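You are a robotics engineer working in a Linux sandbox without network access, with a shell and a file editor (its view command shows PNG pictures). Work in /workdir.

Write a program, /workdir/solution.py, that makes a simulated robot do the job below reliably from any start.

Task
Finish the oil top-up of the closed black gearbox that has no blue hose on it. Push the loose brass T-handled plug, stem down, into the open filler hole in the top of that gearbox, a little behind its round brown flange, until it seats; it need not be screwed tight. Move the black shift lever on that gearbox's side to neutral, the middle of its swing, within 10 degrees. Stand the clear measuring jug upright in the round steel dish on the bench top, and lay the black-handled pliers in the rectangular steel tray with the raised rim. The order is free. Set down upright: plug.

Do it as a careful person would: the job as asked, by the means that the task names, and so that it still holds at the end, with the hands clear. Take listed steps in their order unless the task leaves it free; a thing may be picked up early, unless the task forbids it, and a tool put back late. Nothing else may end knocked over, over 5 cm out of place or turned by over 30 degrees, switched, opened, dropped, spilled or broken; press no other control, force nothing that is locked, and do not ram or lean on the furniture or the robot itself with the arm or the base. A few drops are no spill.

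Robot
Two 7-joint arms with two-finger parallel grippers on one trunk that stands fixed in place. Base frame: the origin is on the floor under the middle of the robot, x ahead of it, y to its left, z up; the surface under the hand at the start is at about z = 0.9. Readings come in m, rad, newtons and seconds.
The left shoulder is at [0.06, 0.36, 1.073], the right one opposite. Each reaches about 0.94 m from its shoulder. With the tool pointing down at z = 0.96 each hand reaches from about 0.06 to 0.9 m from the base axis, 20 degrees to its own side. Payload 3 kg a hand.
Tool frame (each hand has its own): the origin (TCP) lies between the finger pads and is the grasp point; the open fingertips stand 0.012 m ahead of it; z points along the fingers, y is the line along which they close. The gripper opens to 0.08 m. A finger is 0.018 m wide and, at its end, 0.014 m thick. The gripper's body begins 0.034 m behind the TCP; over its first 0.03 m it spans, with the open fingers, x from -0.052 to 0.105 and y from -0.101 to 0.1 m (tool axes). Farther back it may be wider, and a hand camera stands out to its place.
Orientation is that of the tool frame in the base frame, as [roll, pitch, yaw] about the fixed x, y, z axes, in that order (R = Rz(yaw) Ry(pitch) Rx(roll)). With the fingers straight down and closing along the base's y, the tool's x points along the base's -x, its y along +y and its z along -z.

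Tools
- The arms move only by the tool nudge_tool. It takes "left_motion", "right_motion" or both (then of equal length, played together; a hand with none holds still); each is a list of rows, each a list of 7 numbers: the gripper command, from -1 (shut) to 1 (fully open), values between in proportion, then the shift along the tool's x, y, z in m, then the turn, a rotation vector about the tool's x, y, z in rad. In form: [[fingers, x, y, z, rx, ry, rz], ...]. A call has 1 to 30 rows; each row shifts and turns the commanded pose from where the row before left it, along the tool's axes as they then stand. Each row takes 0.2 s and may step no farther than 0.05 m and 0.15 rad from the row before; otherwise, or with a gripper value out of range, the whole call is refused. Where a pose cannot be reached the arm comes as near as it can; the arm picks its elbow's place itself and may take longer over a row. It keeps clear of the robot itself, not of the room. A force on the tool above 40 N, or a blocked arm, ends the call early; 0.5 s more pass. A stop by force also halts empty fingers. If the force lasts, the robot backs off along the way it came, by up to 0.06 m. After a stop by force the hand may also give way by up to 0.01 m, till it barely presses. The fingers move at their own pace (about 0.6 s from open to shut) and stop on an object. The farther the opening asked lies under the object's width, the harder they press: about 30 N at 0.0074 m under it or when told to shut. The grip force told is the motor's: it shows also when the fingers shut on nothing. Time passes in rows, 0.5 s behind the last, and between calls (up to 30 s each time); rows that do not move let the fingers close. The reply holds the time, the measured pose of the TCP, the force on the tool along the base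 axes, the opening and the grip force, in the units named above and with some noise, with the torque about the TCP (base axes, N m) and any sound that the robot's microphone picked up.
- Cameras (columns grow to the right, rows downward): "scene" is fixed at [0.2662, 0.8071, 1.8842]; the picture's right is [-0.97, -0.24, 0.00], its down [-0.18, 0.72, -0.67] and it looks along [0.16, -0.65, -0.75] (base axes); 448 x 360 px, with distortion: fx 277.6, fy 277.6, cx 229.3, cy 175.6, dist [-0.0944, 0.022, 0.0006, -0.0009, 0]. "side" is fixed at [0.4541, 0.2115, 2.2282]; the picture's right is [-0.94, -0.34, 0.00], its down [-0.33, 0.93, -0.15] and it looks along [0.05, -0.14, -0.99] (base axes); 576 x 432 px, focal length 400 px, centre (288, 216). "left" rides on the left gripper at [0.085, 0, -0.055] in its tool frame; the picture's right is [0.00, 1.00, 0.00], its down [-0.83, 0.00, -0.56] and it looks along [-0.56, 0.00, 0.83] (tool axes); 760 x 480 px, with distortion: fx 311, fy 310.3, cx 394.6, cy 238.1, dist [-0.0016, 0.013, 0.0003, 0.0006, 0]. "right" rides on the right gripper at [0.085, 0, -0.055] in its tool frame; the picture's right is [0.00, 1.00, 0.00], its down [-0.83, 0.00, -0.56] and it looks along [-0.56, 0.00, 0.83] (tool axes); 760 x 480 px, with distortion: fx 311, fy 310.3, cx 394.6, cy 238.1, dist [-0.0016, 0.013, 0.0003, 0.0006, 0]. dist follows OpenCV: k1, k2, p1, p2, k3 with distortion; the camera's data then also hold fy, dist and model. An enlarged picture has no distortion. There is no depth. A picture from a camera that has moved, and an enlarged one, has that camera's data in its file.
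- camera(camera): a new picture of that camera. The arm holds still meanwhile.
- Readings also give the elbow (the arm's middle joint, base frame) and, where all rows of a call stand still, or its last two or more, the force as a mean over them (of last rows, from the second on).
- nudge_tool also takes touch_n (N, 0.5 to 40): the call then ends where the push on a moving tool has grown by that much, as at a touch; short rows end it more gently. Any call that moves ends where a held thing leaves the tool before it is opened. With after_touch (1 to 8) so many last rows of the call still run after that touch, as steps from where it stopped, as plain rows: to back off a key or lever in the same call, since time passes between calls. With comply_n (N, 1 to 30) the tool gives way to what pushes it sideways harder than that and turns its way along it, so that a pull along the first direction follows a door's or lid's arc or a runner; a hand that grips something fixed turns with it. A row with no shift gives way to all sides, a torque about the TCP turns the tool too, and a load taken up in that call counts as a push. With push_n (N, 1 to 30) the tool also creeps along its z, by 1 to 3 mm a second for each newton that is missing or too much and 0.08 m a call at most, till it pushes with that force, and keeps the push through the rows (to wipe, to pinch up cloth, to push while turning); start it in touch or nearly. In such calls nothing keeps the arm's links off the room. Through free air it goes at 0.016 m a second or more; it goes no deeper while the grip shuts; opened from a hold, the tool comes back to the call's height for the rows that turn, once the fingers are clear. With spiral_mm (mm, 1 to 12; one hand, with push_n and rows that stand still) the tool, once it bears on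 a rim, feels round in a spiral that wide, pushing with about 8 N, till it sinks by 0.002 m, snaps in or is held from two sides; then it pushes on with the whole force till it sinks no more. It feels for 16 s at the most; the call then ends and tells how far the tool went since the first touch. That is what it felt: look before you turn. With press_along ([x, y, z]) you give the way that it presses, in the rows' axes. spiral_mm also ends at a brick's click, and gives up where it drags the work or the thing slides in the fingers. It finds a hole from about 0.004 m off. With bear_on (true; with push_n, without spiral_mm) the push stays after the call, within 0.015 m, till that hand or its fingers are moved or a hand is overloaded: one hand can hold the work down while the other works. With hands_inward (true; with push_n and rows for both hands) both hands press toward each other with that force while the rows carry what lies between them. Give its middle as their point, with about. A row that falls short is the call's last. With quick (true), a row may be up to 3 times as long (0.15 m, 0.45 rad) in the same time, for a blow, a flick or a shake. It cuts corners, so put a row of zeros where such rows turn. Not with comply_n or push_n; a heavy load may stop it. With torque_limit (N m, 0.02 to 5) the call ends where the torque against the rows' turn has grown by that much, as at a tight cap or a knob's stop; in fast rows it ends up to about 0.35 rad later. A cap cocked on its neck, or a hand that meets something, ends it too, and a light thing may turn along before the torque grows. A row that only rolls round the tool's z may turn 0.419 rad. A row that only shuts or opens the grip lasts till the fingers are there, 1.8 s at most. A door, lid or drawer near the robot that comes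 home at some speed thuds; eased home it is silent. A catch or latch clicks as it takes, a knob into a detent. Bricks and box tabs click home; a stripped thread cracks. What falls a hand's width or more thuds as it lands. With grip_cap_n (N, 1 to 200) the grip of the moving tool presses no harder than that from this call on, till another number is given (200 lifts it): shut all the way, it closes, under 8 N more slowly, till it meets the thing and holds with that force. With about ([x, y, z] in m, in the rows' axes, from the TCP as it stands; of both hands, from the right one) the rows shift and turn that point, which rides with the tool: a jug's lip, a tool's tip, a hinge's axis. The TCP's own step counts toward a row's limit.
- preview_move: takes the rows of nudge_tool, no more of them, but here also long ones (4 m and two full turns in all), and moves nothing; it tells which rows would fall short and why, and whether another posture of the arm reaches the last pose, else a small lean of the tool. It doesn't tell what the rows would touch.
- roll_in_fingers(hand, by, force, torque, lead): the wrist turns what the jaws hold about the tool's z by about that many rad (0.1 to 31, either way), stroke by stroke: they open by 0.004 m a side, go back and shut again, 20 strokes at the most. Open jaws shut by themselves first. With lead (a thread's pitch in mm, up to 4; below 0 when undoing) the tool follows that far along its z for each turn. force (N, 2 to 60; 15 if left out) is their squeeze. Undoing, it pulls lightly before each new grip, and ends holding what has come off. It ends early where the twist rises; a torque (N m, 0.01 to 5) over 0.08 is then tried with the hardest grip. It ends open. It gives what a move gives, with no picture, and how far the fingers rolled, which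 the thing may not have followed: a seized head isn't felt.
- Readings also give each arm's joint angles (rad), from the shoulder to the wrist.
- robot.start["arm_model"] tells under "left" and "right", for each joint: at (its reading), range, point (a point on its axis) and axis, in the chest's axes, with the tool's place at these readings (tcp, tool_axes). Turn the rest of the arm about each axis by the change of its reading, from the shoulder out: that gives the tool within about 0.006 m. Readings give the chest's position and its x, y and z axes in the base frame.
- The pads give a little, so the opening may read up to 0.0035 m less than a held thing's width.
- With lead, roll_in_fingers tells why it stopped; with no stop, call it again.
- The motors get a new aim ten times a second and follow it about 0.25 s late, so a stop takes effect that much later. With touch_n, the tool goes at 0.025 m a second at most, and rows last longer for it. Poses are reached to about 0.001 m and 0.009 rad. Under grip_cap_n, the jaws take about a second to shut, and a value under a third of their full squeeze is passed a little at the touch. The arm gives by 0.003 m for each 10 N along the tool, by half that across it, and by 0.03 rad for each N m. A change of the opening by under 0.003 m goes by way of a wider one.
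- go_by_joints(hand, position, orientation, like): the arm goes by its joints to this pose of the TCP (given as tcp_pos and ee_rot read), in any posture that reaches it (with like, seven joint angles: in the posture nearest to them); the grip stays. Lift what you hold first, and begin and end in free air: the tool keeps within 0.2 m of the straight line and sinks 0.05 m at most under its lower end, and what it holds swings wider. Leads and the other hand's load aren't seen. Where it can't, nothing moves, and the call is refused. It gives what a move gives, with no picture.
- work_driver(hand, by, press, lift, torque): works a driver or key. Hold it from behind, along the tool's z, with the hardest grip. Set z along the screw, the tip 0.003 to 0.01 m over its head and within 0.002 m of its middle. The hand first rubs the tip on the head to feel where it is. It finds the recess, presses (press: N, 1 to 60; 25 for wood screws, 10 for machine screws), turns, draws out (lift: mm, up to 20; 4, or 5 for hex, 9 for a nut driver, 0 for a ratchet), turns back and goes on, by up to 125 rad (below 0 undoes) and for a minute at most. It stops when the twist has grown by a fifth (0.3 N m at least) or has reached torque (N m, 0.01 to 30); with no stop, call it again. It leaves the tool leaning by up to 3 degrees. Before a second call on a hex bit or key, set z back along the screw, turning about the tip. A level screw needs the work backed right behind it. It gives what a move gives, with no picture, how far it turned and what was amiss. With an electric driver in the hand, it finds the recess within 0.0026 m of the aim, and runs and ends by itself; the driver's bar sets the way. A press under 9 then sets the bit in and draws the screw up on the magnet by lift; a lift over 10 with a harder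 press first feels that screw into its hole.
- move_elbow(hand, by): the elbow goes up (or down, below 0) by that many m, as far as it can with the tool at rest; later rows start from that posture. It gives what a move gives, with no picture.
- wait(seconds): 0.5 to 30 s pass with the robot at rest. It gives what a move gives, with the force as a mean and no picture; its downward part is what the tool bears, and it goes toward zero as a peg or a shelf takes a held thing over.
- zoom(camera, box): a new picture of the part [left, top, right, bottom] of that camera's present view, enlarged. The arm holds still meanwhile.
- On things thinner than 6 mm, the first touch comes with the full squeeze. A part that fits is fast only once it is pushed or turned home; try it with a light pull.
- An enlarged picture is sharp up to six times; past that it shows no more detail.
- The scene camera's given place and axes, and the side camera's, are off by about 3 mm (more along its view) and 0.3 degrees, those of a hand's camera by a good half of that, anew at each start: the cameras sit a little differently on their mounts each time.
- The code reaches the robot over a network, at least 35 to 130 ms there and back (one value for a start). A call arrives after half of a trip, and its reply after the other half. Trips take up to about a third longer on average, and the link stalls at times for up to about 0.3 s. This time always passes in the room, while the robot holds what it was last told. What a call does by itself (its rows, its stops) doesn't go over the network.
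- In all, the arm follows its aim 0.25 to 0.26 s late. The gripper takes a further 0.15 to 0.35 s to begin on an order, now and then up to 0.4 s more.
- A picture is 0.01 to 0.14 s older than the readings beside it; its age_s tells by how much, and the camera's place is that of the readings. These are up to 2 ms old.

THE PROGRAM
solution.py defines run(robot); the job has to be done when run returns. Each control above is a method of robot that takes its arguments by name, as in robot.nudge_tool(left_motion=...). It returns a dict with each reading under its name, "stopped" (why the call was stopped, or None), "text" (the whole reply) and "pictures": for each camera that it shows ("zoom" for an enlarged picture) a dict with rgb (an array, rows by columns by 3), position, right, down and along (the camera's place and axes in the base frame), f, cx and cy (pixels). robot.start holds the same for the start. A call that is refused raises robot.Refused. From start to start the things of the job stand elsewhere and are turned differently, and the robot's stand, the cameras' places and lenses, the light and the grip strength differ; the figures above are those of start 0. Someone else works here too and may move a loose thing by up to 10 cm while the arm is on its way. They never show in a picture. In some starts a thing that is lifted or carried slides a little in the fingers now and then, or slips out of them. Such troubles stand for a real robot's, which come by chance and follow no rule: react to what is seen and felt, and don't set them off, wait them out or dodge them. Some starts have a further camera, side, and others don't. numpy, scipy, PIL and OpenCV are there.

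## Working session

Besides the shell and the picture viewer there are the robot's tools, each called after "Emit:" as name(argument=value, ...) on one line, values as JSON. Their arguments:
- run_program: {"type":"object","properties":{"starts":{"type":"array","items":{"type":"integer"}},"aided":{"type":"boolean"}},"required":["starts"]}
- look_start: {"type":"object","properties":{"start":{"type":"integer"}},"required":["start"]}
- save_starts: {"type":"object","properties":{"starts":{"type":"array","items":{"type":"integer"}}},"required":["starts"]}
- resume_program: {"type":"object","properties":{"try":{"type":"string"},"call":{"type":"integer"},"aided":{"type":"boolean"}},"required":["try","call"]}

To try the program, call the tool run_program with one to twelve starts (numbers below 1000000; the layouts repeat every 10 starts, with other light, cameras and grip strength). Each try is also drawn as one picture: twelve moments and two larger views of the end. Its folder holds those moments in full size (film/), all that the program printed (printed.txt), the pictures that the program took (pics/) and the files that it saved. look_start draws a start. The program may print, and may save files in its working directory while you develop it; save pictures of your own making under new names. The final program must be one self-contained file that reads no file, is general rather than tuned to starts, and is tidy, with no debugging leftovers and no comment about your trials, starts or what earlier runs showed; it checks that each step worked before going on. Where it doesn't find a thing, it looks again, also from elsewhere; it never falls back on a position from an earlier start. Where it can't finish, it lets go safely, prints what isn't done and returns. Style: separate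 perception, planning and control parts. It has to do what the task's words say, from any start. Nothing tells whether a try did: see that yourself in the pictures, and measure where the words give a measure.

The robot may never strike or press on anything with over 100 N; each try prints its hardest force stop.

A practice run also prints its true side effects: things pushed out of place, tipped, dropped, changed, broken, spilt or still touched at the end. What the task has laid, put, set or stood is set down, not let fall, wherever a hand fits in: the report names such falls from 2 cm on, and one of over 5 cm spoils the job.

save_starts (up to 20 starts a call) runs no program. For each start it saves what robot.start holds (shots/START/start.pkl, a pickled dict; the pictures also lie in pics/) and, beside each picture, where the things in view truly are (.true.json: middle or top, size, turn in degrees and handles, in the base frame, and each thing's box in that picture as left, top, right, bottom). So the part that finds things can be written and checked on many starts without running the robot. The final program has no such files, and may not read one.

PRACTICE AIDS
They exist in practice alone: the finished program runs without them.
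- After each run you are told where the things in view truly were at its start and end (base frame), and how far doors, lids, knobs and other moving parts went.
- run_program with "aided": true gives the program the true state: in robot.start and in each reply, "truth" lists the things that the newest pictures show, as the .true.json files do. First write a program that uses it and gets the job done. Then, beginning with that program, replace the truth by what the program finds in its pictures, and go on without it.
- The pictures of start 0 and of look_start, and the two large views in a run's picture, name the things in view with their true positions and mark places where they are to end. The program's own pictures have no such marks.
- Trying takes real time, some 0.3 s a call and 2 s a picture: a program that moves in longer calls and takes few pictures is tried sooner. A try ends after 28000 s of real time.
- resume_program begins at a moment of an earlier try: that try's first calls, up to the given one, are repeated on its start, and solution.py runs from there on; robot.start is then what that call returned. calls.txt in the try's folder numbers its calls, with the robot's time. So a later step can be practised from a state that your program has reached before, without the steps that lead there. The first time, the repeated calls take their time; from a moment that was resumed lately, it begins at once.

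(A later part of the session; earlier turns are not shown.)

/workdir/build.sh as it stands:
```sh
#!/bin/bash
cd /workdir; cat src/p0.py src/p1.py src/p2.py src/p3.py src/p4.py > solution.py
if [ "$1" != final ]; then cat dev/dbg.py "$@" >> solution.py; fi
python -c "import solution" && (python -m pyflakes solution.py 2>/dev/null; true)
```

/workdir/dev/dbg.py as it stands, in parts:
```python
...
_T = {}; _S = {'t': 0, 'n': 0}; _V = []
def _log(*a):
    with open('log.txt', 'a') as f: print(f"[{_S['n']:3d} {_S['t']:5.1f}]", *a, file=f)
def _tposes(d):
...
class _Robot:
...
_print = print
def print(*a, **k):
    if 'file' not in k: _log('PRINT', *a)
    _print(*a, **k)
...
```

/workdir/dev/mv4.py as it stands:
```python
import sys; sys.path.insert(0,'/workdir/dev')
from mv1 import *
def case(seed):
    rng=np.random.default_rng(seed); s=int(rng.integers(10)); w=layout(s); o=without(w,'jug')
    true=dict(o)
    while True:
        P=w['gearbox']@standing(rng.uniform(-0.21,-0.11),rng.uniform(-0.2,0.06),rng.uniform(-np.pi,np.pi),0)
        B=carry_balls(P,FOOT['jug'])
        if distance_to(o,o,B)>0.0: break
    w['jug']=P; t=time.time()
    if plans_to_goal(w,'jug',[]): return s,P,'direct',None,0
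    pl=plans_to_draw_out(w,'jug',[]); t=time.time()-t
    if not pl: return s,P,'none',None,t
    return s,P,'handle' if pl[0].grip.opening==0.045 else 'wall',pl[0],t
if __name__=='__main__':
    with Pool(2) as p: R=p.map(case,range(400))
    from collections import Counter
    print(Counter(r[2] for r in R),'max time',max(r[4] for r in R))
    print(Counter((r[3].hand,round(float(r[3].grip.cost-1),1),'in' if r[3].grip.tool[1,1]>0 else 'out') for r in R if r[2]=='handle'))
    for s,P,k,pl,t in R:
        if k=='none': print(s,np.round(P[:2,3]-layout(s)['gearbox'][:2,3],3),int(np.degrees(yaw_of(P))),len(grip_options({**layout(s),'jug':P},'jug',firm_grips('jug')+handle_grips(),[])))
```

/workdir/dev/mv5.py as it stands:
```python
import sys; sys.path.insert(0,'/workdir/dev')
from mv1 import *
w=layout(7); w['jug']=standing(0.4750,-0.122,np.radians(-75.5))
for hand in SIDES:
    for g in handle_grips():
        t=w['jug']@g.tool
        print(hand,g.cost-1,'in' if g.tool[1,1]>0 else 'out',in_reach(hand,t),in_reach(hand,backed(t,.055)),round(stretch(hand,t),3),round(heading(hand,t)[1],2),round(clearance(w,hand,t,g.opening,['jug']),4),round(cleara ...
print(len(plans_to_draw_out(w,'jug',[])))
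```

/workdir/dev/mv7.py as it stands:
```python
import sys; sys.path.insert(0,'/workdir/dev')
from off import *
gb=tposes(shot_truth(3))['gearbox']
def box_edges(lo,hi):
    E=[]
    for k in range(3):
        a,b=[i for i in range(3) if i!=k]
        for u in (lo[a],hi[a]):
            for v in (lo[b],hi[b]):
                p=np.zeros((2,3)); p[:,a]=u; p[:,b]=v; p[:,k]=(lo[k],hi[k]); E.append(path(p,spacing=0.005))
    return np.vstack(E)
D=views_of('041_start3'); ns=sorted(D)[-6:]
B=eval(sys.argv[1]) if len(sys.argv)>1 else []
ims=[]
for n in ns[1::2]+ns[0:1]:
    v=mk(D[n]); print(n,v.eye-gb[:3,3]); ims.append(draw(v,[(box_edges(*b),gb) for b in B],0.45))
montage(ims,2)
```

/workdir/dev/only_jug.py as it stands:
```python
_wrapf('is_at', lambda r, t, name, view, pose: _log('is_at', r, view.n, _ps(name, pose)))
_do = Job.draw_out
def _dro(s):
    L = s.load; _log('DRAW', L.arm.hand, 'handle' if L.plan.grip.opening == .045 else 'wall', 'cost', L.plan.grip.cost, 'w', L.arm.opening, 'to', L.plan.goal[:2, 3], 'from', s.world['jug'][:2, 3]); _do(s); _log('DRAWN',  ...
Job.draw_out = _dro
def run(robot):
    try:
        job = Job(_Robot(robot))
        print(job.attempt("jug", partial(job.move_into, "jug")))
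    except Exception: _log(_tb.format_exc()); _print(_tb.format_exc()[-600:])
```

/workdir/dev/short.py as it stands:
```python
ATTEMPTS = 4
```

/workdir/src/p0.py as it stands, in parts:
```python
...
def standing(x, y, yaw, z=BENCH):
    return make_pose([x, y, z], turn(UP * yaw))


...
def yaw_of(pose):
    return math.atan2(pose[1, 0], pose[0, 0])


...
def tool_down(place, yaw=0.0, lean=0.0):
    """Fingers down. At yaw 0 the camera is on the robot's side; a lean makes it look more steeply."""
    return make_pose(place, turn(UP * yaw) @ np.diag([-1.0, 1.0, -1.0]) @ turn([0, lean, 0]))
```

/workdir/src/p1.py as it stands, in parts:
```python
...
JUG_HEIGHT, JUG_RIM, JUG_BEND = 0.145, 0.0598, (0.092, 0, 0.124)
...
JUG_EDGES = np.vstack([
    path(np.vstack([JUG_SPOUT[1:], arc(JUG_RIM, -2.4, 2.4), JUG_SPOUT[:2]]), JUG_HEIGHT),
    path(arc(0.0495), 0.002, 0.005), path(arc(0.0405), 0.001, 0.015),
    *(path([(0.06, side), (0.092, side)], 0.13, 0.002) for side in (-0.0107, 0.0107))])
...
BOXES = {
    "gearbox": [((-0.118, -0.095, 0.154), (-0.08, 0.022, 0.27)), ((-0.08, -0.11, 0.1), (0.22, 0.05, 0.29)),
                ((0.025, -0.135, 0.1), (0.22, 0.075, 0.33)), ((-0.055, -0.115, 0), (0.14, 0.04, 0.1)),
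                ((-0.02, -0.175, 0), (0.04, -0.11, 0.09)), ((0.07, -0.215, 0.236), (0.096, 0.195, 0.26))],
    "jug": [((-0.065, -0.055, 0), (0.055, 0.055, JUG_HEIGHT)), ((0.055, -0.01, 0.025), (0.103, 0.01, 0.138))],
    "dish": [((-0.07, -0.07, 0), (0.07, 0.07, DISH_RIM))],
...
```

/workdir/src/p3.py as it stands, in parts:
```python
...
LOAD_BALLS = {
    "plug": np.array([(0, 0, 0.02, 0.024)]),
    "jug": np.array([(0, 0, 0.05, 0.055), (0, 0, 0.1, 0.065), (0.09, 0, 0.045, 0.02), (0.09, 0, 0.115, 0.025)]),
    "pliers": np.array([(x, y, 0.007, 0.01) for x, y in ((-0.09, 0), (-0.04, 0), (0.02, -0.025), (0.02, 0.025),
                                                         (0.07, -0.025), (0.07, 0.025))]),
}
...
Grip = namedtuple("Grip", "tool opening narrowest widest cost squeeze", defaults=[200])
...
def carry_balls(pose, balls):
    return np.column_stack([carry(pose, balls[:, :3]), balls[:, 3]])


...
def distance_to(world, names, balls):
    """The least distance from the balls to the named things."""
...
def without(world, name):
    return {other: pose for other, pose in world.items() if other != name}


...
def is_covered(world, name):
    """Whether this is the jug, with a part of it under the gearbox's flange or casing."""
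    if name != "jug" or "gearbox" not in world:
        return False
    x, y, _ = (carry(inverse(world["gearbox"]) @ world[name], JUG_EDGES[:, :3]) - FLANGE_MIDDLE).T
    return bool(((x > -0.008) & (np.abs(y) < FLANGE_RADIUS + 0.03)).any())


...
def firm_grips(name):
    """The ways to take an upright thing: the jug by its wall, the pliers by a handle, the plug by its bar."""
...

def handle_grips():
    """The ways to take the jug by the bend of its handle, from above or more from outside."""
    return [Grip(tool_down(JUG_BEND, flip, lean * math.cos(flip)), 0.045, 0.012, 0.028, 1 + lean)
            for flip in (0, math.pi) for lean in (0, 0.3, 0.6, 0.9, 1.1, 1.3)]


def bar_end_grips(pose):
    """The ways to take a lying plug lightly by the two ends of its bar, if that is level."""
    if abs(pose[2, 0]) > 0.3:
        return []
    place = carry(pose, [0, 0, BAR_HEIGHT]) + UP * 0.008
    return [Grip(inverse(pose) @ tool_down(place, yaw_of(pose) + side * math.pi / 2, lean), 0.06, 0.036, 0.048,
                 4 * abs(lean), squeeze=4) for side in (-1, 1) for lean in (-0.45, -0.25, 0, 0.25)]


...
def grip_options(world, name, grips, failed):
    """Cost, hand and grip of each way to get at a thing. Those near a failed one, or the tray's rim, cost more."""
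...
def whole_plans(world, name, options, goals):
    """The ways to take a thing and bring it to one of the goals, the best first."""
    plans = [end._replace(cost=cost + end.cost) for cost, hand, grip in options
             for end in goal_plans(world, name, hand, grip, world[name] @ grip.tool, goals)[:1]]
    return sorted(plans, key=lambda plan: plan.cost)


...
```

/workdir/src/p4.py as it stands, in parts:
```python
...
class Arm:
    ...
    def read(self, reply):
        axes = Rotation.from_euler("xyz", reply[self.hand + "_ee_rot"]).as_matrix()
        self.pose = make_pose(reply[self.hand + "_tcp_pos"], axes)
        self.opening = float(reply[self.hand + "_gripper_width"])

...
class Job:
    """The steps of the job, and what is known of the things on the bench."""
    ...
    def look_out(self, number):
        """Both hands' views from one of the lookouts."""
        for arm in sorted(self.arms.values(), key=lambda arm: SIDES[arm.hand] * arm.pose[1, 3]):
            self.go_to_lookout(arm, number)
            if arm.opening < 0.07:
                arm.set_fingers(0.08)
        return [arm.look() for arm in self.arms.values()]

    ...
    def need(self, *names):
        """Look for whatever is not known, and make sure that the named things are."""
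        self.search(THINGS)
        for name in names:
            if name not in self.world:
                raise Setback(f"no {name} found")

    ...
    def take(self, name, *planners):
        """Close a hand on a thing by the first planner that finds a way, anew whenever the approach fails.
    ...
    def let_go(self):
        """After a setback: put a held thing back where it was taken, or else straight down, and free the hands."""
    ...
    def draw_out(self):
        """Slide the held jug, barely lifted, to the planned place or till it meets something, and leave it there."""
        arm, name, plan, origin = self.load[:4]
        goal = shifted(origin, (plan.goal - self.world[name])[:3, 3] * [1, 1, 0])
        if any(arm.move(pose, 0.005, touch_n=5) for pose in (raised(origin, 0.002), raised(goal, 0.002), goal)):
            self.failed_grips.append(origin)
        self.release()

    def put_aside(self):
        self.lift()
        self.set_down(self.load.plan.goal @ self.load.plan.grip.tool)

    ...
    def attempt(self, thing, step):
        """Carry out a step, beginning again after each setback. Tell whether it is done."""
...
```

View /workdir/v/a.png

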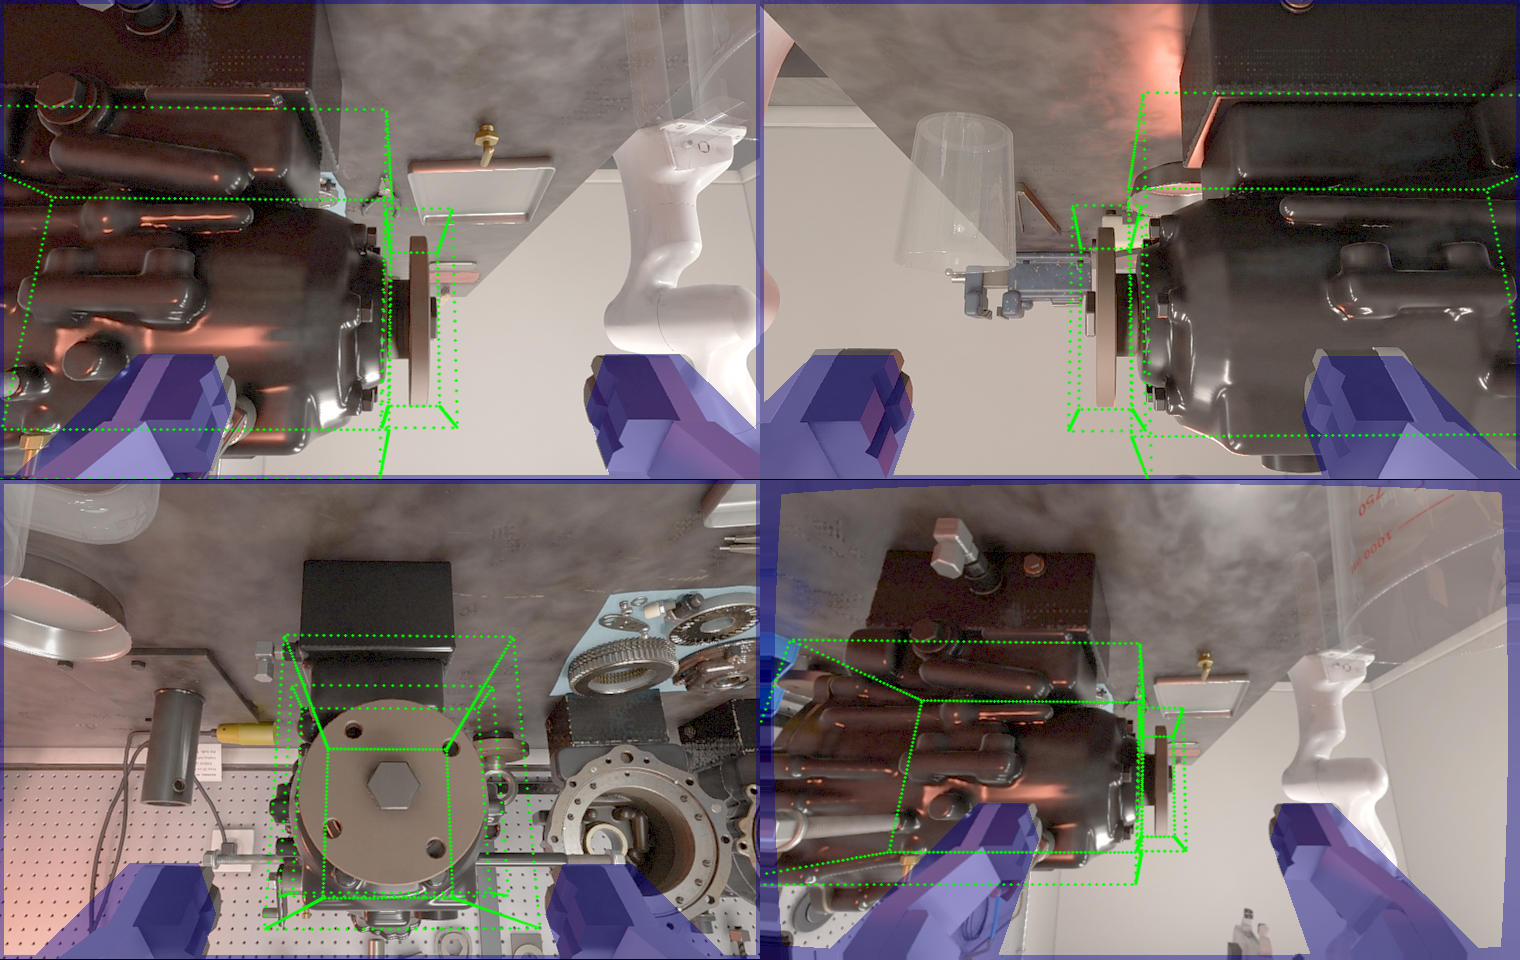

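```bash
cd /workdir; python - <<'EOF'
p='src/p1.py'; s=open(p).read()
a=s.index('    "gearbox": [((-0.118'); b=s.index('    "jug": [((-0.065')
s=s[:a]+'''    "gearbox": [((-0.112, -0.095, 0.154), (-0.08, 0.022, 0.27)), ((-0.08, -0.1, 0.148), (-0.06, 0.03, 0.28)),
                ((-0.06, -0.11, 0.1), (0.22, 0.05, 0.29)), ((0.025, -0.135, 0.1), (0.22, 0.075, 0.33)),
                ((-0.055, -0.115, 0), (0.14, 0.04, 0.1)), ((-0.02, -0.175, 0), (0.04, -0.11, 0.09)),
                ((0.07, -0.215, 0.236), (0.096, 0.195, 0.26))],
'''+s[b:]
open(p,'w').write(s)
p='src/p3.py'; s=open(p).read()
s=s.replace("0.045, 0.012, 0.028, 1 + lean","0.04, 0.012, 0.028, 1 + lean").replace("(0, 0.3, 0.6, 0.9, 1.1, 1.3)","(0, 0.3, 0.6, 0.9, 1.2)")
open(p,'w').write(s)
EOF
sed -i 's/opening==0.045/opening==0.04/' dev/mv4.py; sed -i 's/opening == .045/opening == .04/' dev/only_jug.py
python dev/mv7.py "BOXES['gearbox'][:3]"; python dev/mv5.py | grep -v left; OMP_NUM_THREADS=1 timeout 560 python dev/mv4.py
```

```text
19 [-0.0898 -0.3536  0.2369]
25 [-0.1015  0.2975  0.2363]
31 [-0.356  -0.0465  0.2573]
18 [-0.0897 -0.3536  0.2367]
right 0 in True True 0.407 1.65 -0.0451 -0.0418
right 0.30000000000000004 in True True 0.403 1.65 -0.0341 -0.0183
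right 0.6000000000000001 in True True 0.401 1.65 -0.0169 -0.0158
right 0.8999999999999999 in True True 0.402 1.65 -0.0161 0.0188
right 1.2000000000000002 in True True 0.406 1.65 0.0064 0.033
right 0 out True True 0.407 -1.5 -0.0451 -0.0418
right 0.30000000000000004 out True True 0.403 -1.5 -0.0341 -0.0183
right 0.6000000000000001 out True True 0.401 -1.5 -0.0169 0.0132
right 0.8999999999999999 out True True 0.402 -1.5 -0.0029 0.0275
right 1.2000000000000002 out True True 0.406 -1.5 0.0066 0.033
1
Counter({'direct': 178, 'wall': 117, 'handle': 80, 'none': 25}) max time 0.7194583415985107
Counter({('right', 0.0, 'out'): 27, ('left', 0.0, 'out'): 25, ('right', 0.6, 'out'): 8, ('right', 0.3, 'out'): 6, ('right', 1.2, 'in'): 3, ('left', 0.3, 'out'): 3, ('left', 0.0, 'in'): 2, ('right', 0.9, 'out'): 2, ('right', 1.2, 'out'): 1, ('right', 0.9, 'in'): 1, ('left', 1.2, 'out'): 1, ('left', 1.2, 'in'): 1})
7 [-0.123 -0.098] -22 0
8 [-0.124  0.011] -85 0
0 [-0.166  0.023] 71 26
4 [-0.133 -0.026] 75 2
4 [-0.135  0.003] -76 0
0 [-0.157  0.025] 84 19
5 [-0.14  -0.021] 67 4
7 [-0.119  0.013] -74 0
5 [-0.126 -0.005] -60 0
1 [-0.127 -0.106] 51 0
9 [-0.134 -0.08 ] 74 0
3 [-0.152  0.029] 78 21
0 [-0.147  0.027] 79 7
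4 [-0.138  0.018] 40 0
1 [-0.166  0.012] 67 20
2 [-0.142 -0.092] 42 0
1 [-0.139 -0.095] -37 0
7 [-0.137 -0.01 ] 56 0
6 [-0.125  0.048] 33 0
3 [-0.137  0.   ] 97 10
6 [-0.122 -0.117] 85 0
8 [-0.122  0.033] 47 0
9 [-0.139 -0.095] -39 0
7 [-0.126 -0.119] -22 0
2 [-0.129  0.015] 98 5
```

View /workdir/v/a.png

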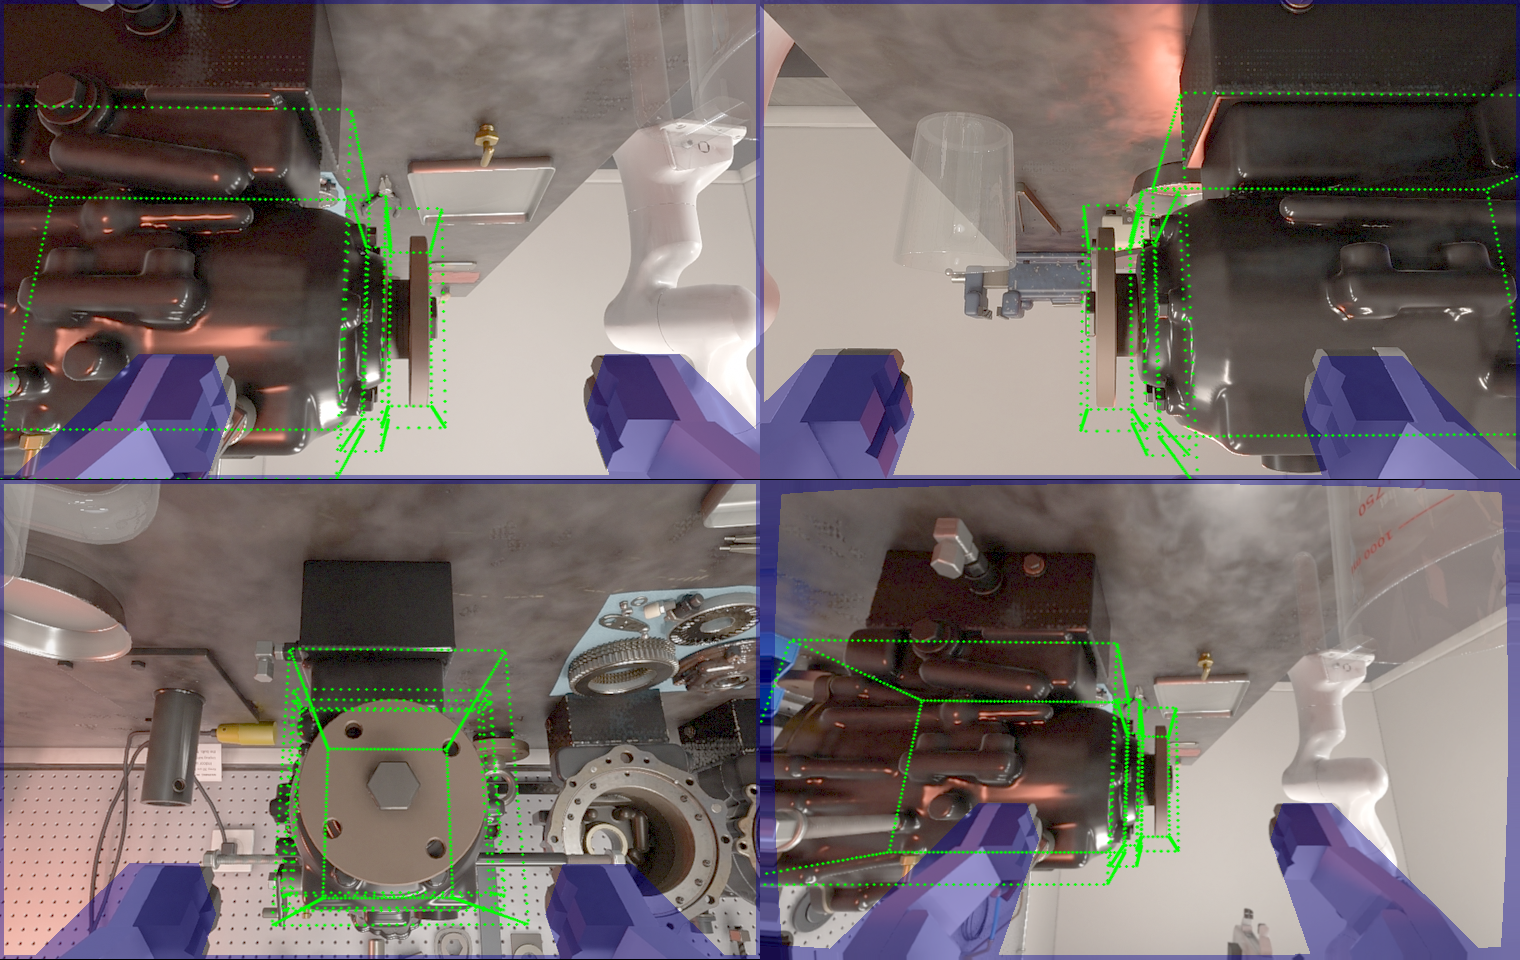

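```bash
cd /workdir; ./build.sh dev/only_jug.py
```

```text
(no output)
```

Emit:
resume_program(try="039_start137", call=46, aided=true)

```text
start 137: the program ran to its end; ended at 466 s after 203 calls; force stops 0; side effects: none; picture: runs/042_start137/film.png
truly, at the start (base frame, m): oil filler plug middle [0.44, 0.0, 0.918], turned -90.0 degrees; bolted gearbox middle [0.686, -0.12, 1.065], turned 90.0 degrees; bolted shift lever middle [0.615, -0.217, 1.171], turned to 31.9 degrees (shut -32.0, open 32.0); measuring jug middle [0.444, -0.181, 0.972], turned -77.0 degrees; parts dish top [0.651, -0.411, 0.914], turned 127.0 degrees; circlip pliers middle [0.571, 0.219, 0.905], turned -90.0 degrees; drying tray top [0.383, 0.43, 0.901], turned 116.0 degrees; bolted output coupling middle [0.52, -0.14, 1.112], turned to 0.0 degrees (shut 0.0, open 360.0); bolt shank middle [0.7, -0.27, 1.148], slid to 0.0 (shut 0.0, open 0.063); inner mounting bolt middle [0.7, -0.307, 1.148], turned to 0.0 degrees (shut 0.0, open 14283.0)
truly, at the end (base frame, m): oil filler plug middle [0.44, 0.0, 0.918], turned -90.0 degrees; bolted gearbox middle [0.686, -0.12, 1.065], turned 90.0 degrees; bolted shift lever middle [0.611, -0.217, 1.172], turned to -0.0 degrees (shut -32.0, open 32.0); measuring jug middle [0.478, -0.139, 0.972], turned -76.0 degrees; parts dish top [0.651, -0.411, 0.914], turned 127.0 degrees; circlip pliers middle [0.571, 0.219, 0.905], turned -90.0 degrees; drying tray top [0.383, 0.43, 0.901], turned 116.0 degrees; inner mounting bolt middle [0.7, -0.307, 1.148], turned to 0.0 degrees (shut 0.0, open 14283.0); bolt shank middle [0.7, -0.27, 1.148], slid to 0.0 (shut 0.0, open 0.063); steel parts dish middle [0.651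, -0.411, 0.921], turned 127.0 degrees; bolted output coupling middle [0.52, -0.14, 1.112], turned to 0.0 degrees (shut 0.0, open 360.0); steel tongs middle [0.416, -0.636, 0.908], turned -90.0 degrees; bolted input shaft middle [0.846, -0.14, 1.112], turned to 0.0 degrees (shut 0.0, open 360.0); heater dial middle [0.505, -0.768, 0.936], turned to 0.0 degrees (shut 0.0, open 90.0); bolt shank middle [0.7, 0.057, 1.149], slid to 0.0 (shut 0.0, open 0.042)
truly, parts that move: bolted shift lever turns from -32 (shut) to 32 (open) degrees: 31.9 at the start, -0 to 31.9 on the way, -0 at the end; bolted output coupling turns from 0 (shut) to 360 (open) degrees: 0 at the start, 0 to 0 on the way, 0 at the end; bolt shank slides from 0 (shut) to 63 (open) mm: 0 at the start, 0 to 0 on the way, 0 at the end; inner mounting bolt turns from 0 (shut) to 14283 (open) degrees: 0 at the start, 0 to 0 on the way, 0 at the end; spanners drawer slides from 0 (shut) to 400 (open) mm: 0 at the start, 0 to 0 on the way, 0 at the end; bolted input shaft turns from 0 (shut) to 360 (open) degrees: 0 at the start, 0 to 0 on the way, 0 at the end; bolt shank slides from 0 (shut) to 42 (open) mm: 0 at the start, 0 to 0 on the way, 0 at the end; gauge needle turns from 0 (shut) to 270 (open) degrees: 26.9 at the start, 26.9 to 26.9 on the way, 26.9 at the end
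jug: no jug where expected
jug: no jug where expected
jug: no jug where expected
jug: no jug where expected
jug: no jug where expected
jug: no jug where expected
jug: no jug where expected
jug: no jug where expected
False
```

```bash
cd /workdir; grep -n "plans_to\|preview\|PRINT\|is_at\|sight.*jug\|fit.*jug" runs/042_start137/log.txt | cut -c1-170 | head -40; tail -3 solution.py
```

```text
24:[  6  64.4] sight 2 [0.68, 0.46, 0.42, 0.35] jug (0.4772,-0.1221,0.9000) y-75 t0 err[2.7 2.8 0. ] 1 3.6s
25:[  7  64.4] sight 1 [0.85, 0.12] jug (0.4768,-0.1224,0.9000) y-75 t0 err[2.3 2.5 0. ] 1 0.3s
26:[  7  64.4]   fit [7] 0.69 jug (0.4782,-0.1212,0.9000) y-74 t0 err[ 3.7  3.8 -0. ] 2
27:[  7  64.4]   fit [7] 0.84 jug (0.4743,-0.1238,0.9044) y-75 t0 err[-0.2  1.1  4.4] 1
28:[  7  64.4]   fit [7] 0.69 jug (0.4782,-0.1212,0.9000) y-74 t0 err[ 3.7  3.8 -0. ] 2
29:[  7  64.4]   fit [7] 0.81 jug (0.4748,-0.1235,0.9035) y-75 t0 err[0.3 1.4 3.5] 1
30:[  7  64.4]   fit [7] 0.83 jug (0.4759,-0.1238,0.9020) y-75 t1 err[1.4 1.2 2. ] 1
31:[  7  64.4]   fit [7] 0.85 jug (0.4734,-0.1248,0.9068) y-75 t0 err[-1.1  0.1  6.8] 1
32:[  7  64.4]   fit [7] 0.69 jug (0.4710,-0.1261,0.9110) y-74 t0 err[-3.5 -1.2 11. ] 2
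91:[ 14  64.4] plans_to_goal jug 0 [] 0.0s
92:[ 14  64.4] plans_to_draw_out jug 2 [('r', 7.34, 105), ('r', 8.41, -74)] 0.2s
95:[ 18  92.4] sight 1 [0.54, 0.34, 0.25, 0.12, 0.1] jug (0.2345,0.6993,0.9000) y-88 t0 err[-240.   824.2    0. ] -12 0.7s
96:[ 18  92.4]   fit [18] 0.34 jug (0.4734,-0.1257,0.9000) y-75 t0 err[-1.1 -0.7  0. ] 1
97:[ 18  92.4]   fit [18] 0.54 jug (0.4743,-0.1286,0.9016) y-75 t0 err[-0.2 -3.6  1.6] 1
98:[ 18  92.4]   fit [18] 0.11 jug (0.3288,0.4319,0.9000) y-75 t0 err[-145.6  556.8   -0. ] 1
99:[ 18  92.4]   fit [18] 0.07 jug (0.3194,0.4340,0.8988) y-75 t0 err[-155.1  559.    -1.2] 1
100:[ 18  92.4]   fit [18] 0.32 jug (0.3423,0.4276,0.9012) y-77 t7 err[-132.2  552.6    1.2] -1
101:[ 18  92.4]   fit [18] 0.00 jug (1.2878,-3.1525,0.9084) y-72 t2 err[  813.3 -3027.6     8.4] 4
102:[ 18  92.4]   fit [18] 0.00 jug (2.2532,-6.7368,0.9184) y-72 t2 err[ 1778.7 -6611.9    18.4] 4
103:[ 18  92.4] PRINT jug: no jug where expected
109:[ 25 105.9] sight 2 [0.69, 0.44, 0.42, 0.35, 0.35] jug (0.4772,-0.1220,0.9000) y-75 t0 err[2.7 3.  0. ] 1 3.6s
110:[ 26 105.9] sight 1 [0.82, 0.13] jug (0.4768,-0.1222,0.9000) y-75 t0 err[2.3 2.7 0. ] 1 0.3s
111:[ 26 105.9]   fit [26] 0.70 jug (0.4780,-0.1210,0.9000) y-74 t0 err[ 3.6  4.  -0. ] 2
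112:[ 26 105.9]   fit [26] 0.86 jug (0.4737,-0.1242,0.9056) y-75 t0 err[-0.8  0.7  5.6] 1
113:[ 26 105.9]   fit [26] 0.70 jug (0.4781,-0.1210,0.9000) y-74 t0 err[3.6 4.  0. ] 2
114:[ 26 105.9]   fit [26] 0.80 jug (0.4751,-0.1233,0.9029) y-75 t0 err[0.6 1.7 2.9] 1
115:[ 26 105.9]   fit [26] 0.84 jug (0.4752,-0.1238,0.9029) y-75 t1 err[0.7 1.1 2.9] 1
116:[ 26 105.9]   fit [26] 0.86 jug (0.4741,-0.1240,0.9055) y-75 t0 err[-0.4  0.9  5.5] 1
117:[ 26 105.9]   fit [26] 0.79 jug (0.4720,-0.1254,0.9091) y-74 t0 err[-2.5 -0.5  9.1] 2
118:[ 26 105.9] plans_to_goal jug 0 [] 0.0s
119:[ 26 105.9] plans_to_draw_out jug 2 [('r', 7.18, 104), ('r', 8.25, -75)] 0.2s
122:[ 30 118.7] sight 1 [0.53, 0.3, 0.29, 0.28, 0.12] jug (0.3768,0.2100,0.9000) y-87 t0 err[-97.7 335.    0. ] -11 0.6s
123:[ 30 118.7]   fit [30] 0.35 jug (0.4734,-0.1264,0.9000) y-75 t0 err[-1.1 -1.5  0. ] 1
124:[ 30 118.7]   fit [30] 0.54 jug (0.4740,-0.1285,0.9013) y-75 t0 err[-0.5 -3.6  1.3] 1
125:[ 30 118.7]   fit [30] -0.04 jug (0.4040,0.1142,0.9000) y-74 t0 err[-70.4 239.1   0. ] 2
126:[ 30 118.7]   fit [30] -0.04 jug (0.4018,0.1173,0.8948) y-76 t0 err[-72.7 242.2  -5.2] 0
127:[ 30 118.7]   fit [30] 0.38 jug (0.5124,-0.2092,0.8950) y-81 t13 err[ 37.9 -84.3  -5. ] -5
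128:[ 30 118.7]   fit [30] 0.00 jug (0.6808,-0.8649,0.9084) y-72 t2 err[ 206.3 -739.9    8.4] 4
129:[ 30 118.7]   fit [30] 0.00 jug (0.8691,-1.5125,0.9184) y-72 t2 err[  394.6 -1387.6    18.4] 4
130:[ 30 118.7] PRINT jug: no jug where expected
        job = Job(_Robot(robot))
        print(job.attempt("jug", partial(job.move_into, "jug")))
    except Exception: _log(_tb.format_exc()); _print(_tb.format_exc()[-600:])
```

View /workdir/runs/042_start137/film.png

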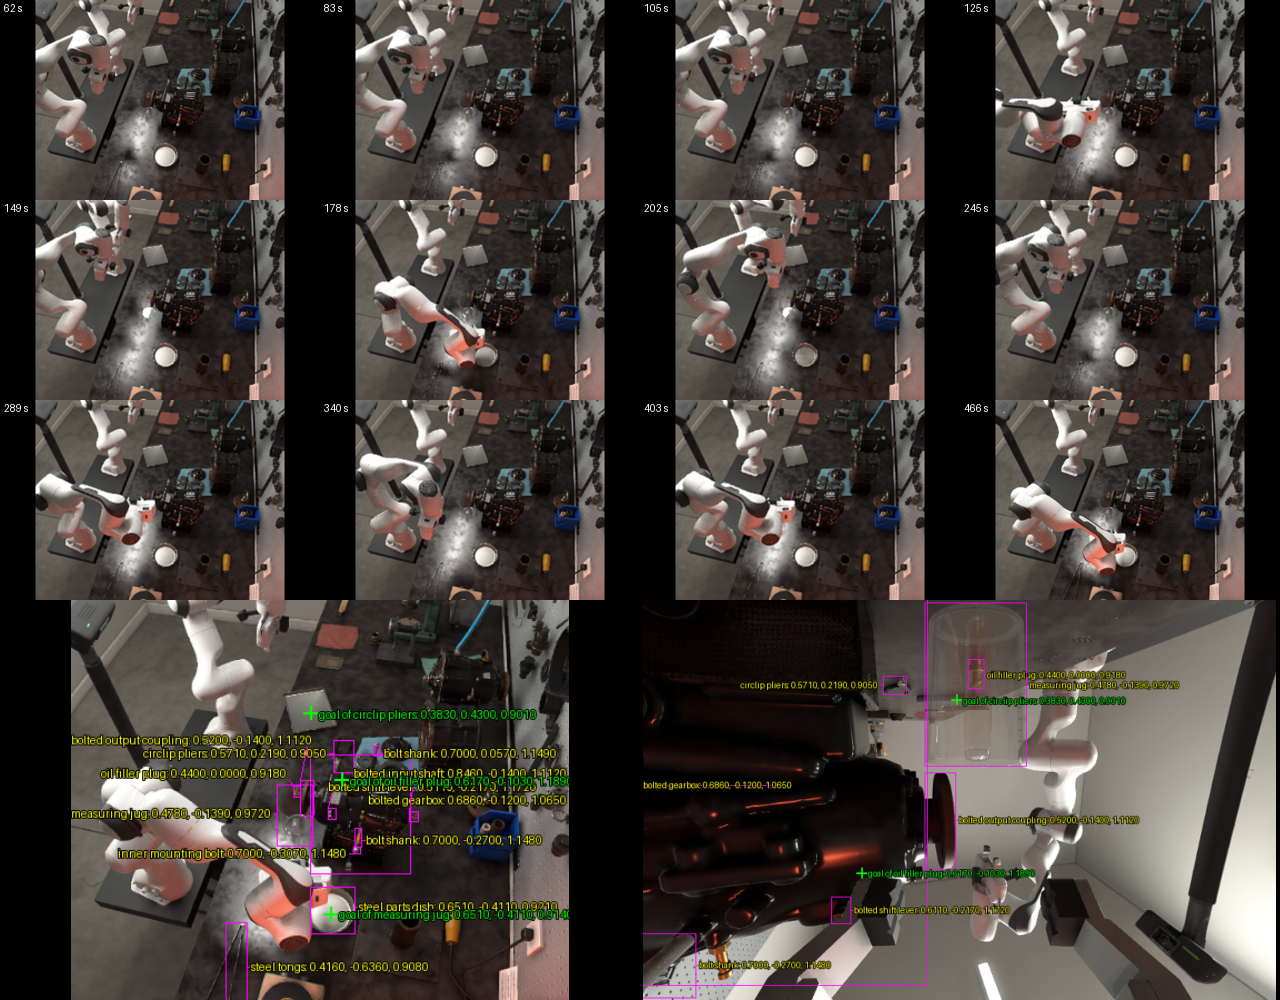

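```bash
cd /workdir; python - <<'EOF'
p='src/p3.py'; s=open(p).read()
a=s.index('def handle_grips():'); b=s.index('def bar_end_grips')
s=s[:a]+'''def handle_grips():
    """The ways to take the jug by the bend of its handle, from above or from outside, with the camera above it."""
    return [Grip(tool_down(JUG_BEND, flip, lean), 0.04, 0.012, 0.028, 1 + abs(lean))
            for flip, leans in ((0, (0, 0.3, 0.6, 0.9, 1.2)), (math.pi, (0, -0.3))) for lean in leans]


'''+s[b:]
open(p,'w').write(s)
EOF
./build.sh dev/only_jug.py dev/short.py; OMP_NUM_THREADS=1 timeout 560 python dev/mv4.py | head -2
```

```text
Counter({'direct': 178, 'wall': 118, 'handle': 79, 'none': 25}) max time 0.6745173931121826
Counter({('right', 0.0, 'out'): 27, ('left', 0.0, 'out'): 25, ('right', 0.3, 'out'): 11, ('right', 1.2, 'in'): 5, ('left', 0.3, 'out'): 3, ('left', 0.6, 'in'): 3, ('left', 1.2, 'in'): 2, ('left', 0.0, 'in'): 2, ('right', 0.9, 'in'): 1})
```

Emit:
resume_program(try="039_start137", call=46, aided=true)

```text
start 137: the program ran to its end; ended at 144 s after 60 calls; force stops 0; side effects: none; picture: runs/043_start137/film.png
truly, at the start (base frame, m): oil filler plug middle [0.44, 0.0, 0.918], turned -90.0 degrees; bolted gearbox middle [0.686, -0.12, 1.065], turned 90.0 degrees; bolted shift lever middle [0.615, -0.217, 1.171], turned to 31.9 degrees (shut -32.0, open 32.0); measuring jug middle [0.444, -0.181, 0.972], turned -77.0 degrees; parts dish top [0.651, -0.411, 0.914], turned 127.0 degrees; circlip pliers middle [0.571, 0.219, 0.905], turned -90.0 degrees; drying tray top [0.383, 0.43, 0.901], turned 116.0 degrees; bolted output coupling middle [0.52, -0.14, 1.112], turned to 0.0 degrees (shut 0.0, open 360.0); bolt shank middle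 [0.7, -0.27, 1.148], slid to 0.0 (shut 0.0, open 0.063); inner mounting bolt middle [0.7, -0.307, 1.148], turned to 0.0 degrees (shut 0.0, open 14283.0)
truly, at the end (base frame, m): oil filler plug middle [0.44, 0.0, 0.918], turned -90.0 degrees; bolted gearbox middle [0.686, -0.12, 1.065], turned 90.0 degrees; bolted shift lever middle [0.611, -0.217, 1.172], turned to -0.0 degrees (shut -32.0, open 32.0); measuring jug middle [0.642, -0.416, 0.986], turned -134.0 degrees; parts dish top [0.651, -0.411, 0.914], turned 127.0 degrees; circlip pliers middle [0.571, 0.219, 0.905], turned -90.0 degrees; drying tray top [0.383, 0.43, 0.901], turned 116.0 degrees; inner mounting bolt middle [0.7, -0.307, 1.148], turned to 0.0 degrees (shut 0.0, open 14283.0); bolt shank middle [0.7, -0.27, 1.148], slid to 0.0 (shut 0.0, open 0.063); bolted output coupling middle [0.52, -0.14, 1.112], turned to 0.0 degrees (shut 0.0, open 360.0); steel parts dish middle [0.651, -0.411, 0.921], turned 127.0 degrees; bolted input shaft middle [0.846, -0.14, 1.112], turned to 0.0 degrees (shut 0.0, open 360.0); steel tongs middle [0.416, -0.636, 0.908], turned -90.0 degrees; bolt shank middle [0.7, 0.057, 1.149], slid to 0.0 (shut 0.0, open 0.042); spanners drawer middle [0.46, -0.3, 0.74], slid to 0.0 (shut 0.0, open 0.4)
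truly, parts that move: bolted shift lever turns from -32 (shut) to 32 (open) degrees: 31.9 at the start, -0 to 31.9 on the way, -0 at the end; bolted output coupling turns from 0 (shut) to 360 (open) degrees: 0 at the start, 0 to 0 on the way, 0 at the end; bolt shank slides from 0 (shut) to 63 (open) mm: 0 at the start, 0 to 0 on the way, 0 at the end; inner mounting bolt turns from 0 (shut) to 14283 (open) degrees: 0 at the start, 0 to 0 on the way, 0 at the end; spanners drawer slides from 0 (shut) to 400 (open) mm: 0 at the start, 0 to 0 on the way, 0 at the end; bolted input shaft turns from 0 (shut) to 360 (open) degrees: 0 at the start, 0 to 0 on the way, 0 at the end; bolt shank slides from 0 (shut) to 42 (open) mm: 0 at the start, 0 to 0 on the way, 0 at the end; gauge needle turns from 0 (shut) to 270 (open) degrees: 26.9 at the start, 26.9 to 26.9 on the way, 26.9 at the end
True
```

```bash
cd /workdir; sed -n '90,200p' runs/043_start137/log.txt | grep -v "  fit" | cut -c1-220 | head -60
```

```text
[ 14  64.4] plans_to_goal jug 0 [] 0.0s
[ 14  64.4] plans_to_draw_out jug 1 [('r', 8.42, -74)] 0.2s
[ 16  88.4]    mv r 19  [ 0.4089 -0.3112  1.3675] w 0.0394 j7 1.236  
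[ 17  90.8]    mv r 9  [ 0.5295 -0.3126  1.0614] w 0.0394 j7 0.747  
[ 18  90.8] sight 1 [0.61, 0.26, 0.21, 0.2, 0.19] jug (0.4750,-0.1241,0.9000) y-77 t0 err[0.5 0.8 0. ] -1 0.7s
[ 19  93.1]    mv r 4  [ 0.5071 -0.2562  1.039 ] w 0.0394 j7 0.731  
[ 20  93.1] is_at True 20 jug (0.4747,-0.1247,0.9000) y-76 t0 err[0.2 0.3 0. ] -0
[ 21  94.2]    mv r 1  [ 0.5065 -0.2544  1.0395] w 0.0394 j7 0.723  
[ 22  98.0]    mv r 16 {'touch_n': 3} [ 0.4961 -0.2136  1.0251] w 0.0394 j7 0.714  
[ 23  98.0] is_at True 23 jug (0.4747,-0.1247,0.9000) y-76 t0 err[0.2 0.3 0. ] -0
[ 24  99.3]    mv r 1 {'grip_cap_n': 200} [ 0.4961 -0.2136  1.025 ] w 0.0218 j7 0.714  
[ 24  99.3] DRAW right handle cost 2.2 w 0.0218 to [ 0.4368 -0.1223] from [ 0.4747 -0.1247]
[ 25 100.1]    mv r 1 {'touch_n': 5} [ 0.4961 -0.2137  1.0269] w 0.0218 j7 0.719  
[ 26 102.3]    mv r 8 {'touch_n': 5} [ 0.4588 -0.2106  1.027 ] w 0.0218 j7 0.691  
[ 27 103.1]    mv r 1 {'touch_n': 5} [ 0.4588 -0.2101  1.025 ] w 0.0218 j7 0.686  
[ 28 104.2]    mv r 1 {'grip_cap_n': 200} [ 0.4586 -0.2105  1.024 ] w 0.0399 j7 0.684  
[ 29 105.6]    mv r 4  [ 0.4678 -0.252   1.0411] w 0.0399 j7 0.696  
[ 30 106.5]    mv r 2  [ 0.4815 -0.3102  1.0667] w 0.0399 j7 0.712  
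[ 31 106.5] sight 1 [0.84, 0.32, 0.2, 0.19, 0.18] jug (0.4367,-0.1232,0.9000) y-76 t0 err[ 0.2 -2.3  0. ] 0 0.4s
[ 31 106.5] DRAWN {'name': 'measuring jug', 'centre': [0.44, -0.135, 0.972], 'size': [0.173, 0.12, 0.145], 'yaw': -76.0, 'tilt': 0, 'foot_top_z': [0.9, 1.045], 'handles': [[0.459, -0.213, 0.98]]}
[ 31 106.5] plans_to_goal jug 7 [('r', 2.65, 108), ('r', 2.9, 122), ('r', 2.92, 93), ('r', 3.22, 136)] 0.2s
[ 33 109.0]    mv r 4  [ 0.3608 -0.3116  1.1298] w 0.05 j7 0.754  
[ 34 115.5]    mv r 30  [ 0.3715 -0.163   1.1306] w 0.05 j7 -0.984  
[ 35 116.9]    mv r 4  [ 0.3739 -0.1444  1.131 ] w 0.05 j7 -1.367  
[ 36 116.9] sight 1 [0.87, 0.25, 0.21, 0.2, 0.18] jug (0.4353,-0.1182,0.9000) y-76 t0 err[-1.2  2.8  0. ] 0 0.6s
[ 37 119.1]    mv r 4  [ 0.3774 -0.1368  1.0654] w 0.05 j7 -1.365  
[ 38 119.1] is_at True 38 jug (0.4357,-0.1174,0.9000) y-75 t0 err[-0.8  3.5  0. ] 1
[ 39 120.4]    mv r 1  [ 0.3768 -0.1373  1.0664] w 0.05 j7 -1.381  
[ 40 124.0]    mv r 15 {'touch_n': 3} [ 0.381  -0.1364  1.0224] w 0.05 j7 -1.375  
[ 41 124.0] is_at True 41 jug (0.4357,-0.1174,0.9000) y-75 t0 err[-0.8  3.5  0. ] 1
[ 42 125.8]    mv r 1 {'grip_cap_n': 200} [ 0.3809 -0.1364  1.0223] w 0.0044 j7 -1.377  
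[ 43 127.3]    mv r 5  [ 0.3767 -0.1382  1.0785] w 0.0044 j7 -1.377  
[ 45 128.7]    mv r 3  [ 0.3271 -0.1364  1.091 ] w 0.0044 j7 -1.328  
[ 46 131.9]    mv r 13  [ 0.4613 -0.3746  1.1101] w 0.0044 j7 -0.88  
[ 47 133.0]    mv r 3  [ 0.5102 -0.3735  1.112 ] w 0.0044 j7 -0.867  
[ 48 134.6]    mv r 5  [ 0.6089 -0.3744  1.0932] w 0.0044 j7 -0.848  
[ 49 134.6] sight 1 [0.69, 0.62, 0.31, 0.24, 0.21] dish (0.6543,-0.4066,0.9000) y0 t0 err[3.3 4.4 0. ] 0 0.2s
[ 51 135.8]    mv r 1  [ 0.6102 -0.3692  1.0903] w 0.0044 j7 -0.831  
[ 52 138.2]    mv r 9 {'touch_n': 3} [ 0.6091 -0.3685  1.0469] w 0.0044 j7 -0.82  
[ 53 140.4]    mv r 13 {'touch_n': 3} [ 0.6095 -0.3674  1.0363] w 0.0044 j7 -0.817 STOP touch 
[ 54 141.8]    mv r 1 {'grip_cap_n': 200} [ 0.6095 -0.3672  1.0364] w 0.0494 j7 -0.819  
[ 55 143.2]    mv r 4  [ 0.6076 -0.3656  1.082 ] w 0.0494 j7 -0.826  
[ 56 144.2]    mv r 2  [ 0.6032 -0.3636  1.1454] w 0.0494 j7 -0.833  
[ 57 144.2] sight 1 [0.93, 0.26, 0.24, 0.18, 0.17] jug (0.6528,-0.4034,0.9140) y-132 t0 err[0.8 2.1 0. ] 2 0.4s
[ 57 144.2] sight 1 [0.63, 0.56, 0.34, 0.27, 0.26] dish (0.6553,-0.4081,0.9000) y0 t0 err[4.3 2.9 0. ] 0 0.2s
[ 57 144.2] PRINT True
```

View /workdir/runs/043_start137/film.png

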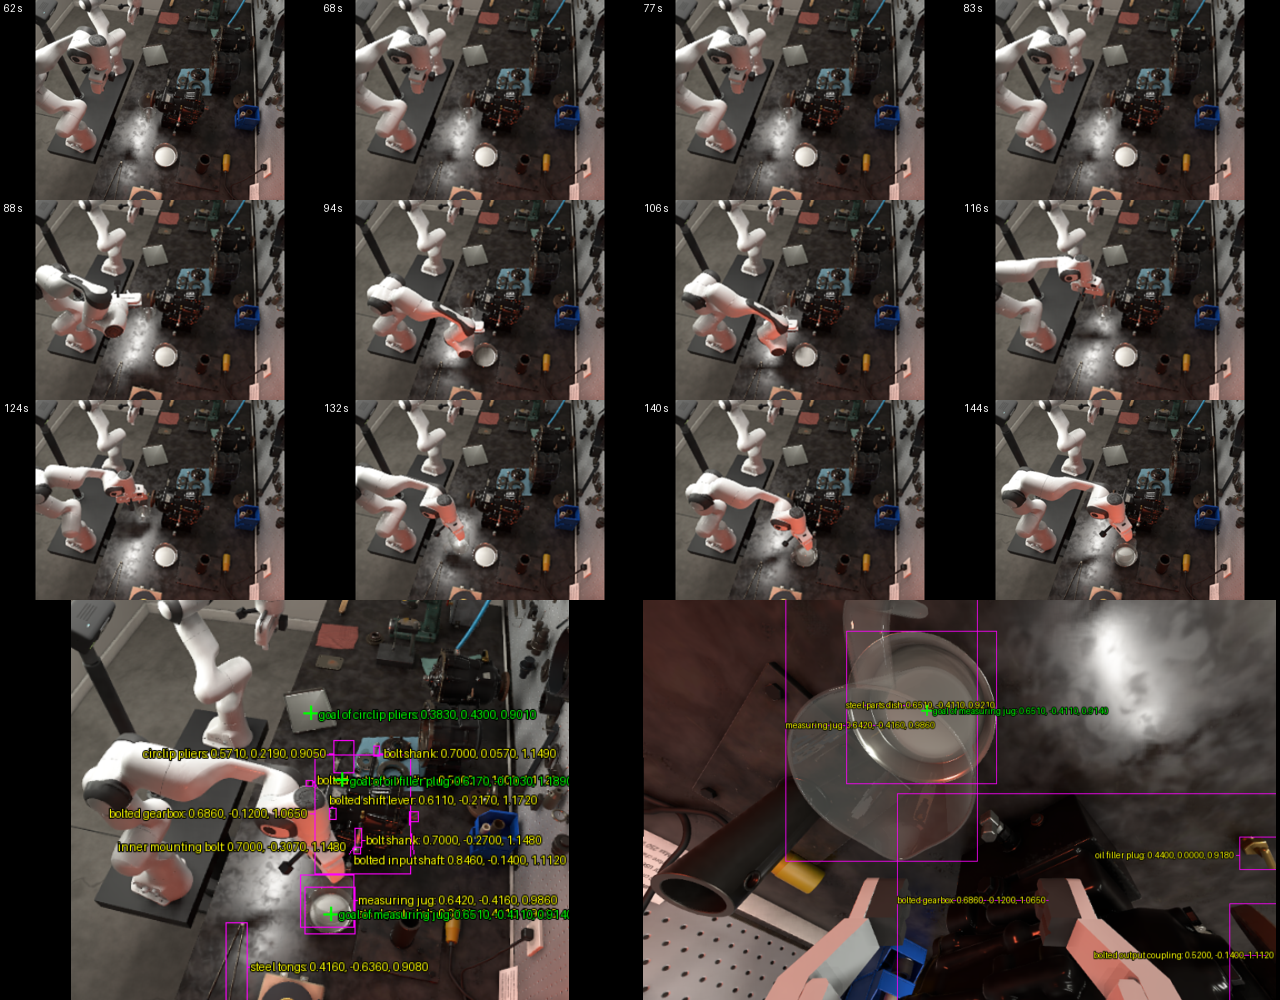

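```bash
cd /workdir; cat > dev/under.py <<'EOF'
# dev: slide the jug under the flange at random poses, and practise taking it from there
def run(robot):
    try:
        job = Job(_Robot(robot)); rng = np.random.default_rng(int(1e4 * robot.start['left_tcp_pos'][0]) + 2)
        for k in range(3):
            try:
                job.need('gearbox', 'dish', 'jug', 'plug'); o = without(job.world, 'jug')
                want = 'handle' if rng.random() < .7 else 'wall'
                for _ in range(3000):
                    P = o['gearbox'] @ standing(rng.uniform(-0.2, -0.135), rng.uniform(-0.17, 0.03), rng.uniform(-np.pi, np.pi), 0)
                    B = np.vstack([np.column_stack([JUG_EDGES[:, :3], np.zeros(len(JUG_EDGES))]), LOAD_BALLS['jug'][2:] * [1, 1, 1, .5]])
                    if distance_to(o, o, carry_balls(P, B)) < 0.004: continue
                    w = {**o, 'jug': P}
                    if not is_covered(w, 'jug'): continue
                    pl = _pdo(w, 'jug', [])
                    if not pl or (pl[0].grip.opening == .04) != (want == 'handle'): continue
                    first = lambda w, n, f, G=pl[0].goal: whole_plans(w, n, grip_options(w, n, firm_grips(n), f), [(G, 0)])
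                    if first(job.world, 'jug', []): break
                job.take('jug', first); job.put_aside()
                job.take('jug', lambda w, n, f: [p._replace(goal=P) for p in pl]); job.draw_out()
            except Setback as e:
                print('setup', e); job.let_go()
            job.world.pop('jug', None); job.failed_grips.clear(); job.misses['jug'].clear(); job.look_out(0)
            t = _tposes(_T); rel = t['jug'][:2, 3] - t['gearbox'][:2, 3]; _log('LIES', k, _T['measuring jug'])
            ok = job.attempt("jug", partial(job.move_into, "jug"))
            print('round', k, want, rel.round(3), round(np.degrees(yaw_of(t['jug']))), ok)
            if not ok: break
    except Exception: _log(_tb.format_exc()); _print(_tb.format_exc()[-600:])
_pdo = plans_to_draw_out
EOF
./build.sh dev/only_jug.py dev/under.py dev/short.py
```

```text
(no output)
```

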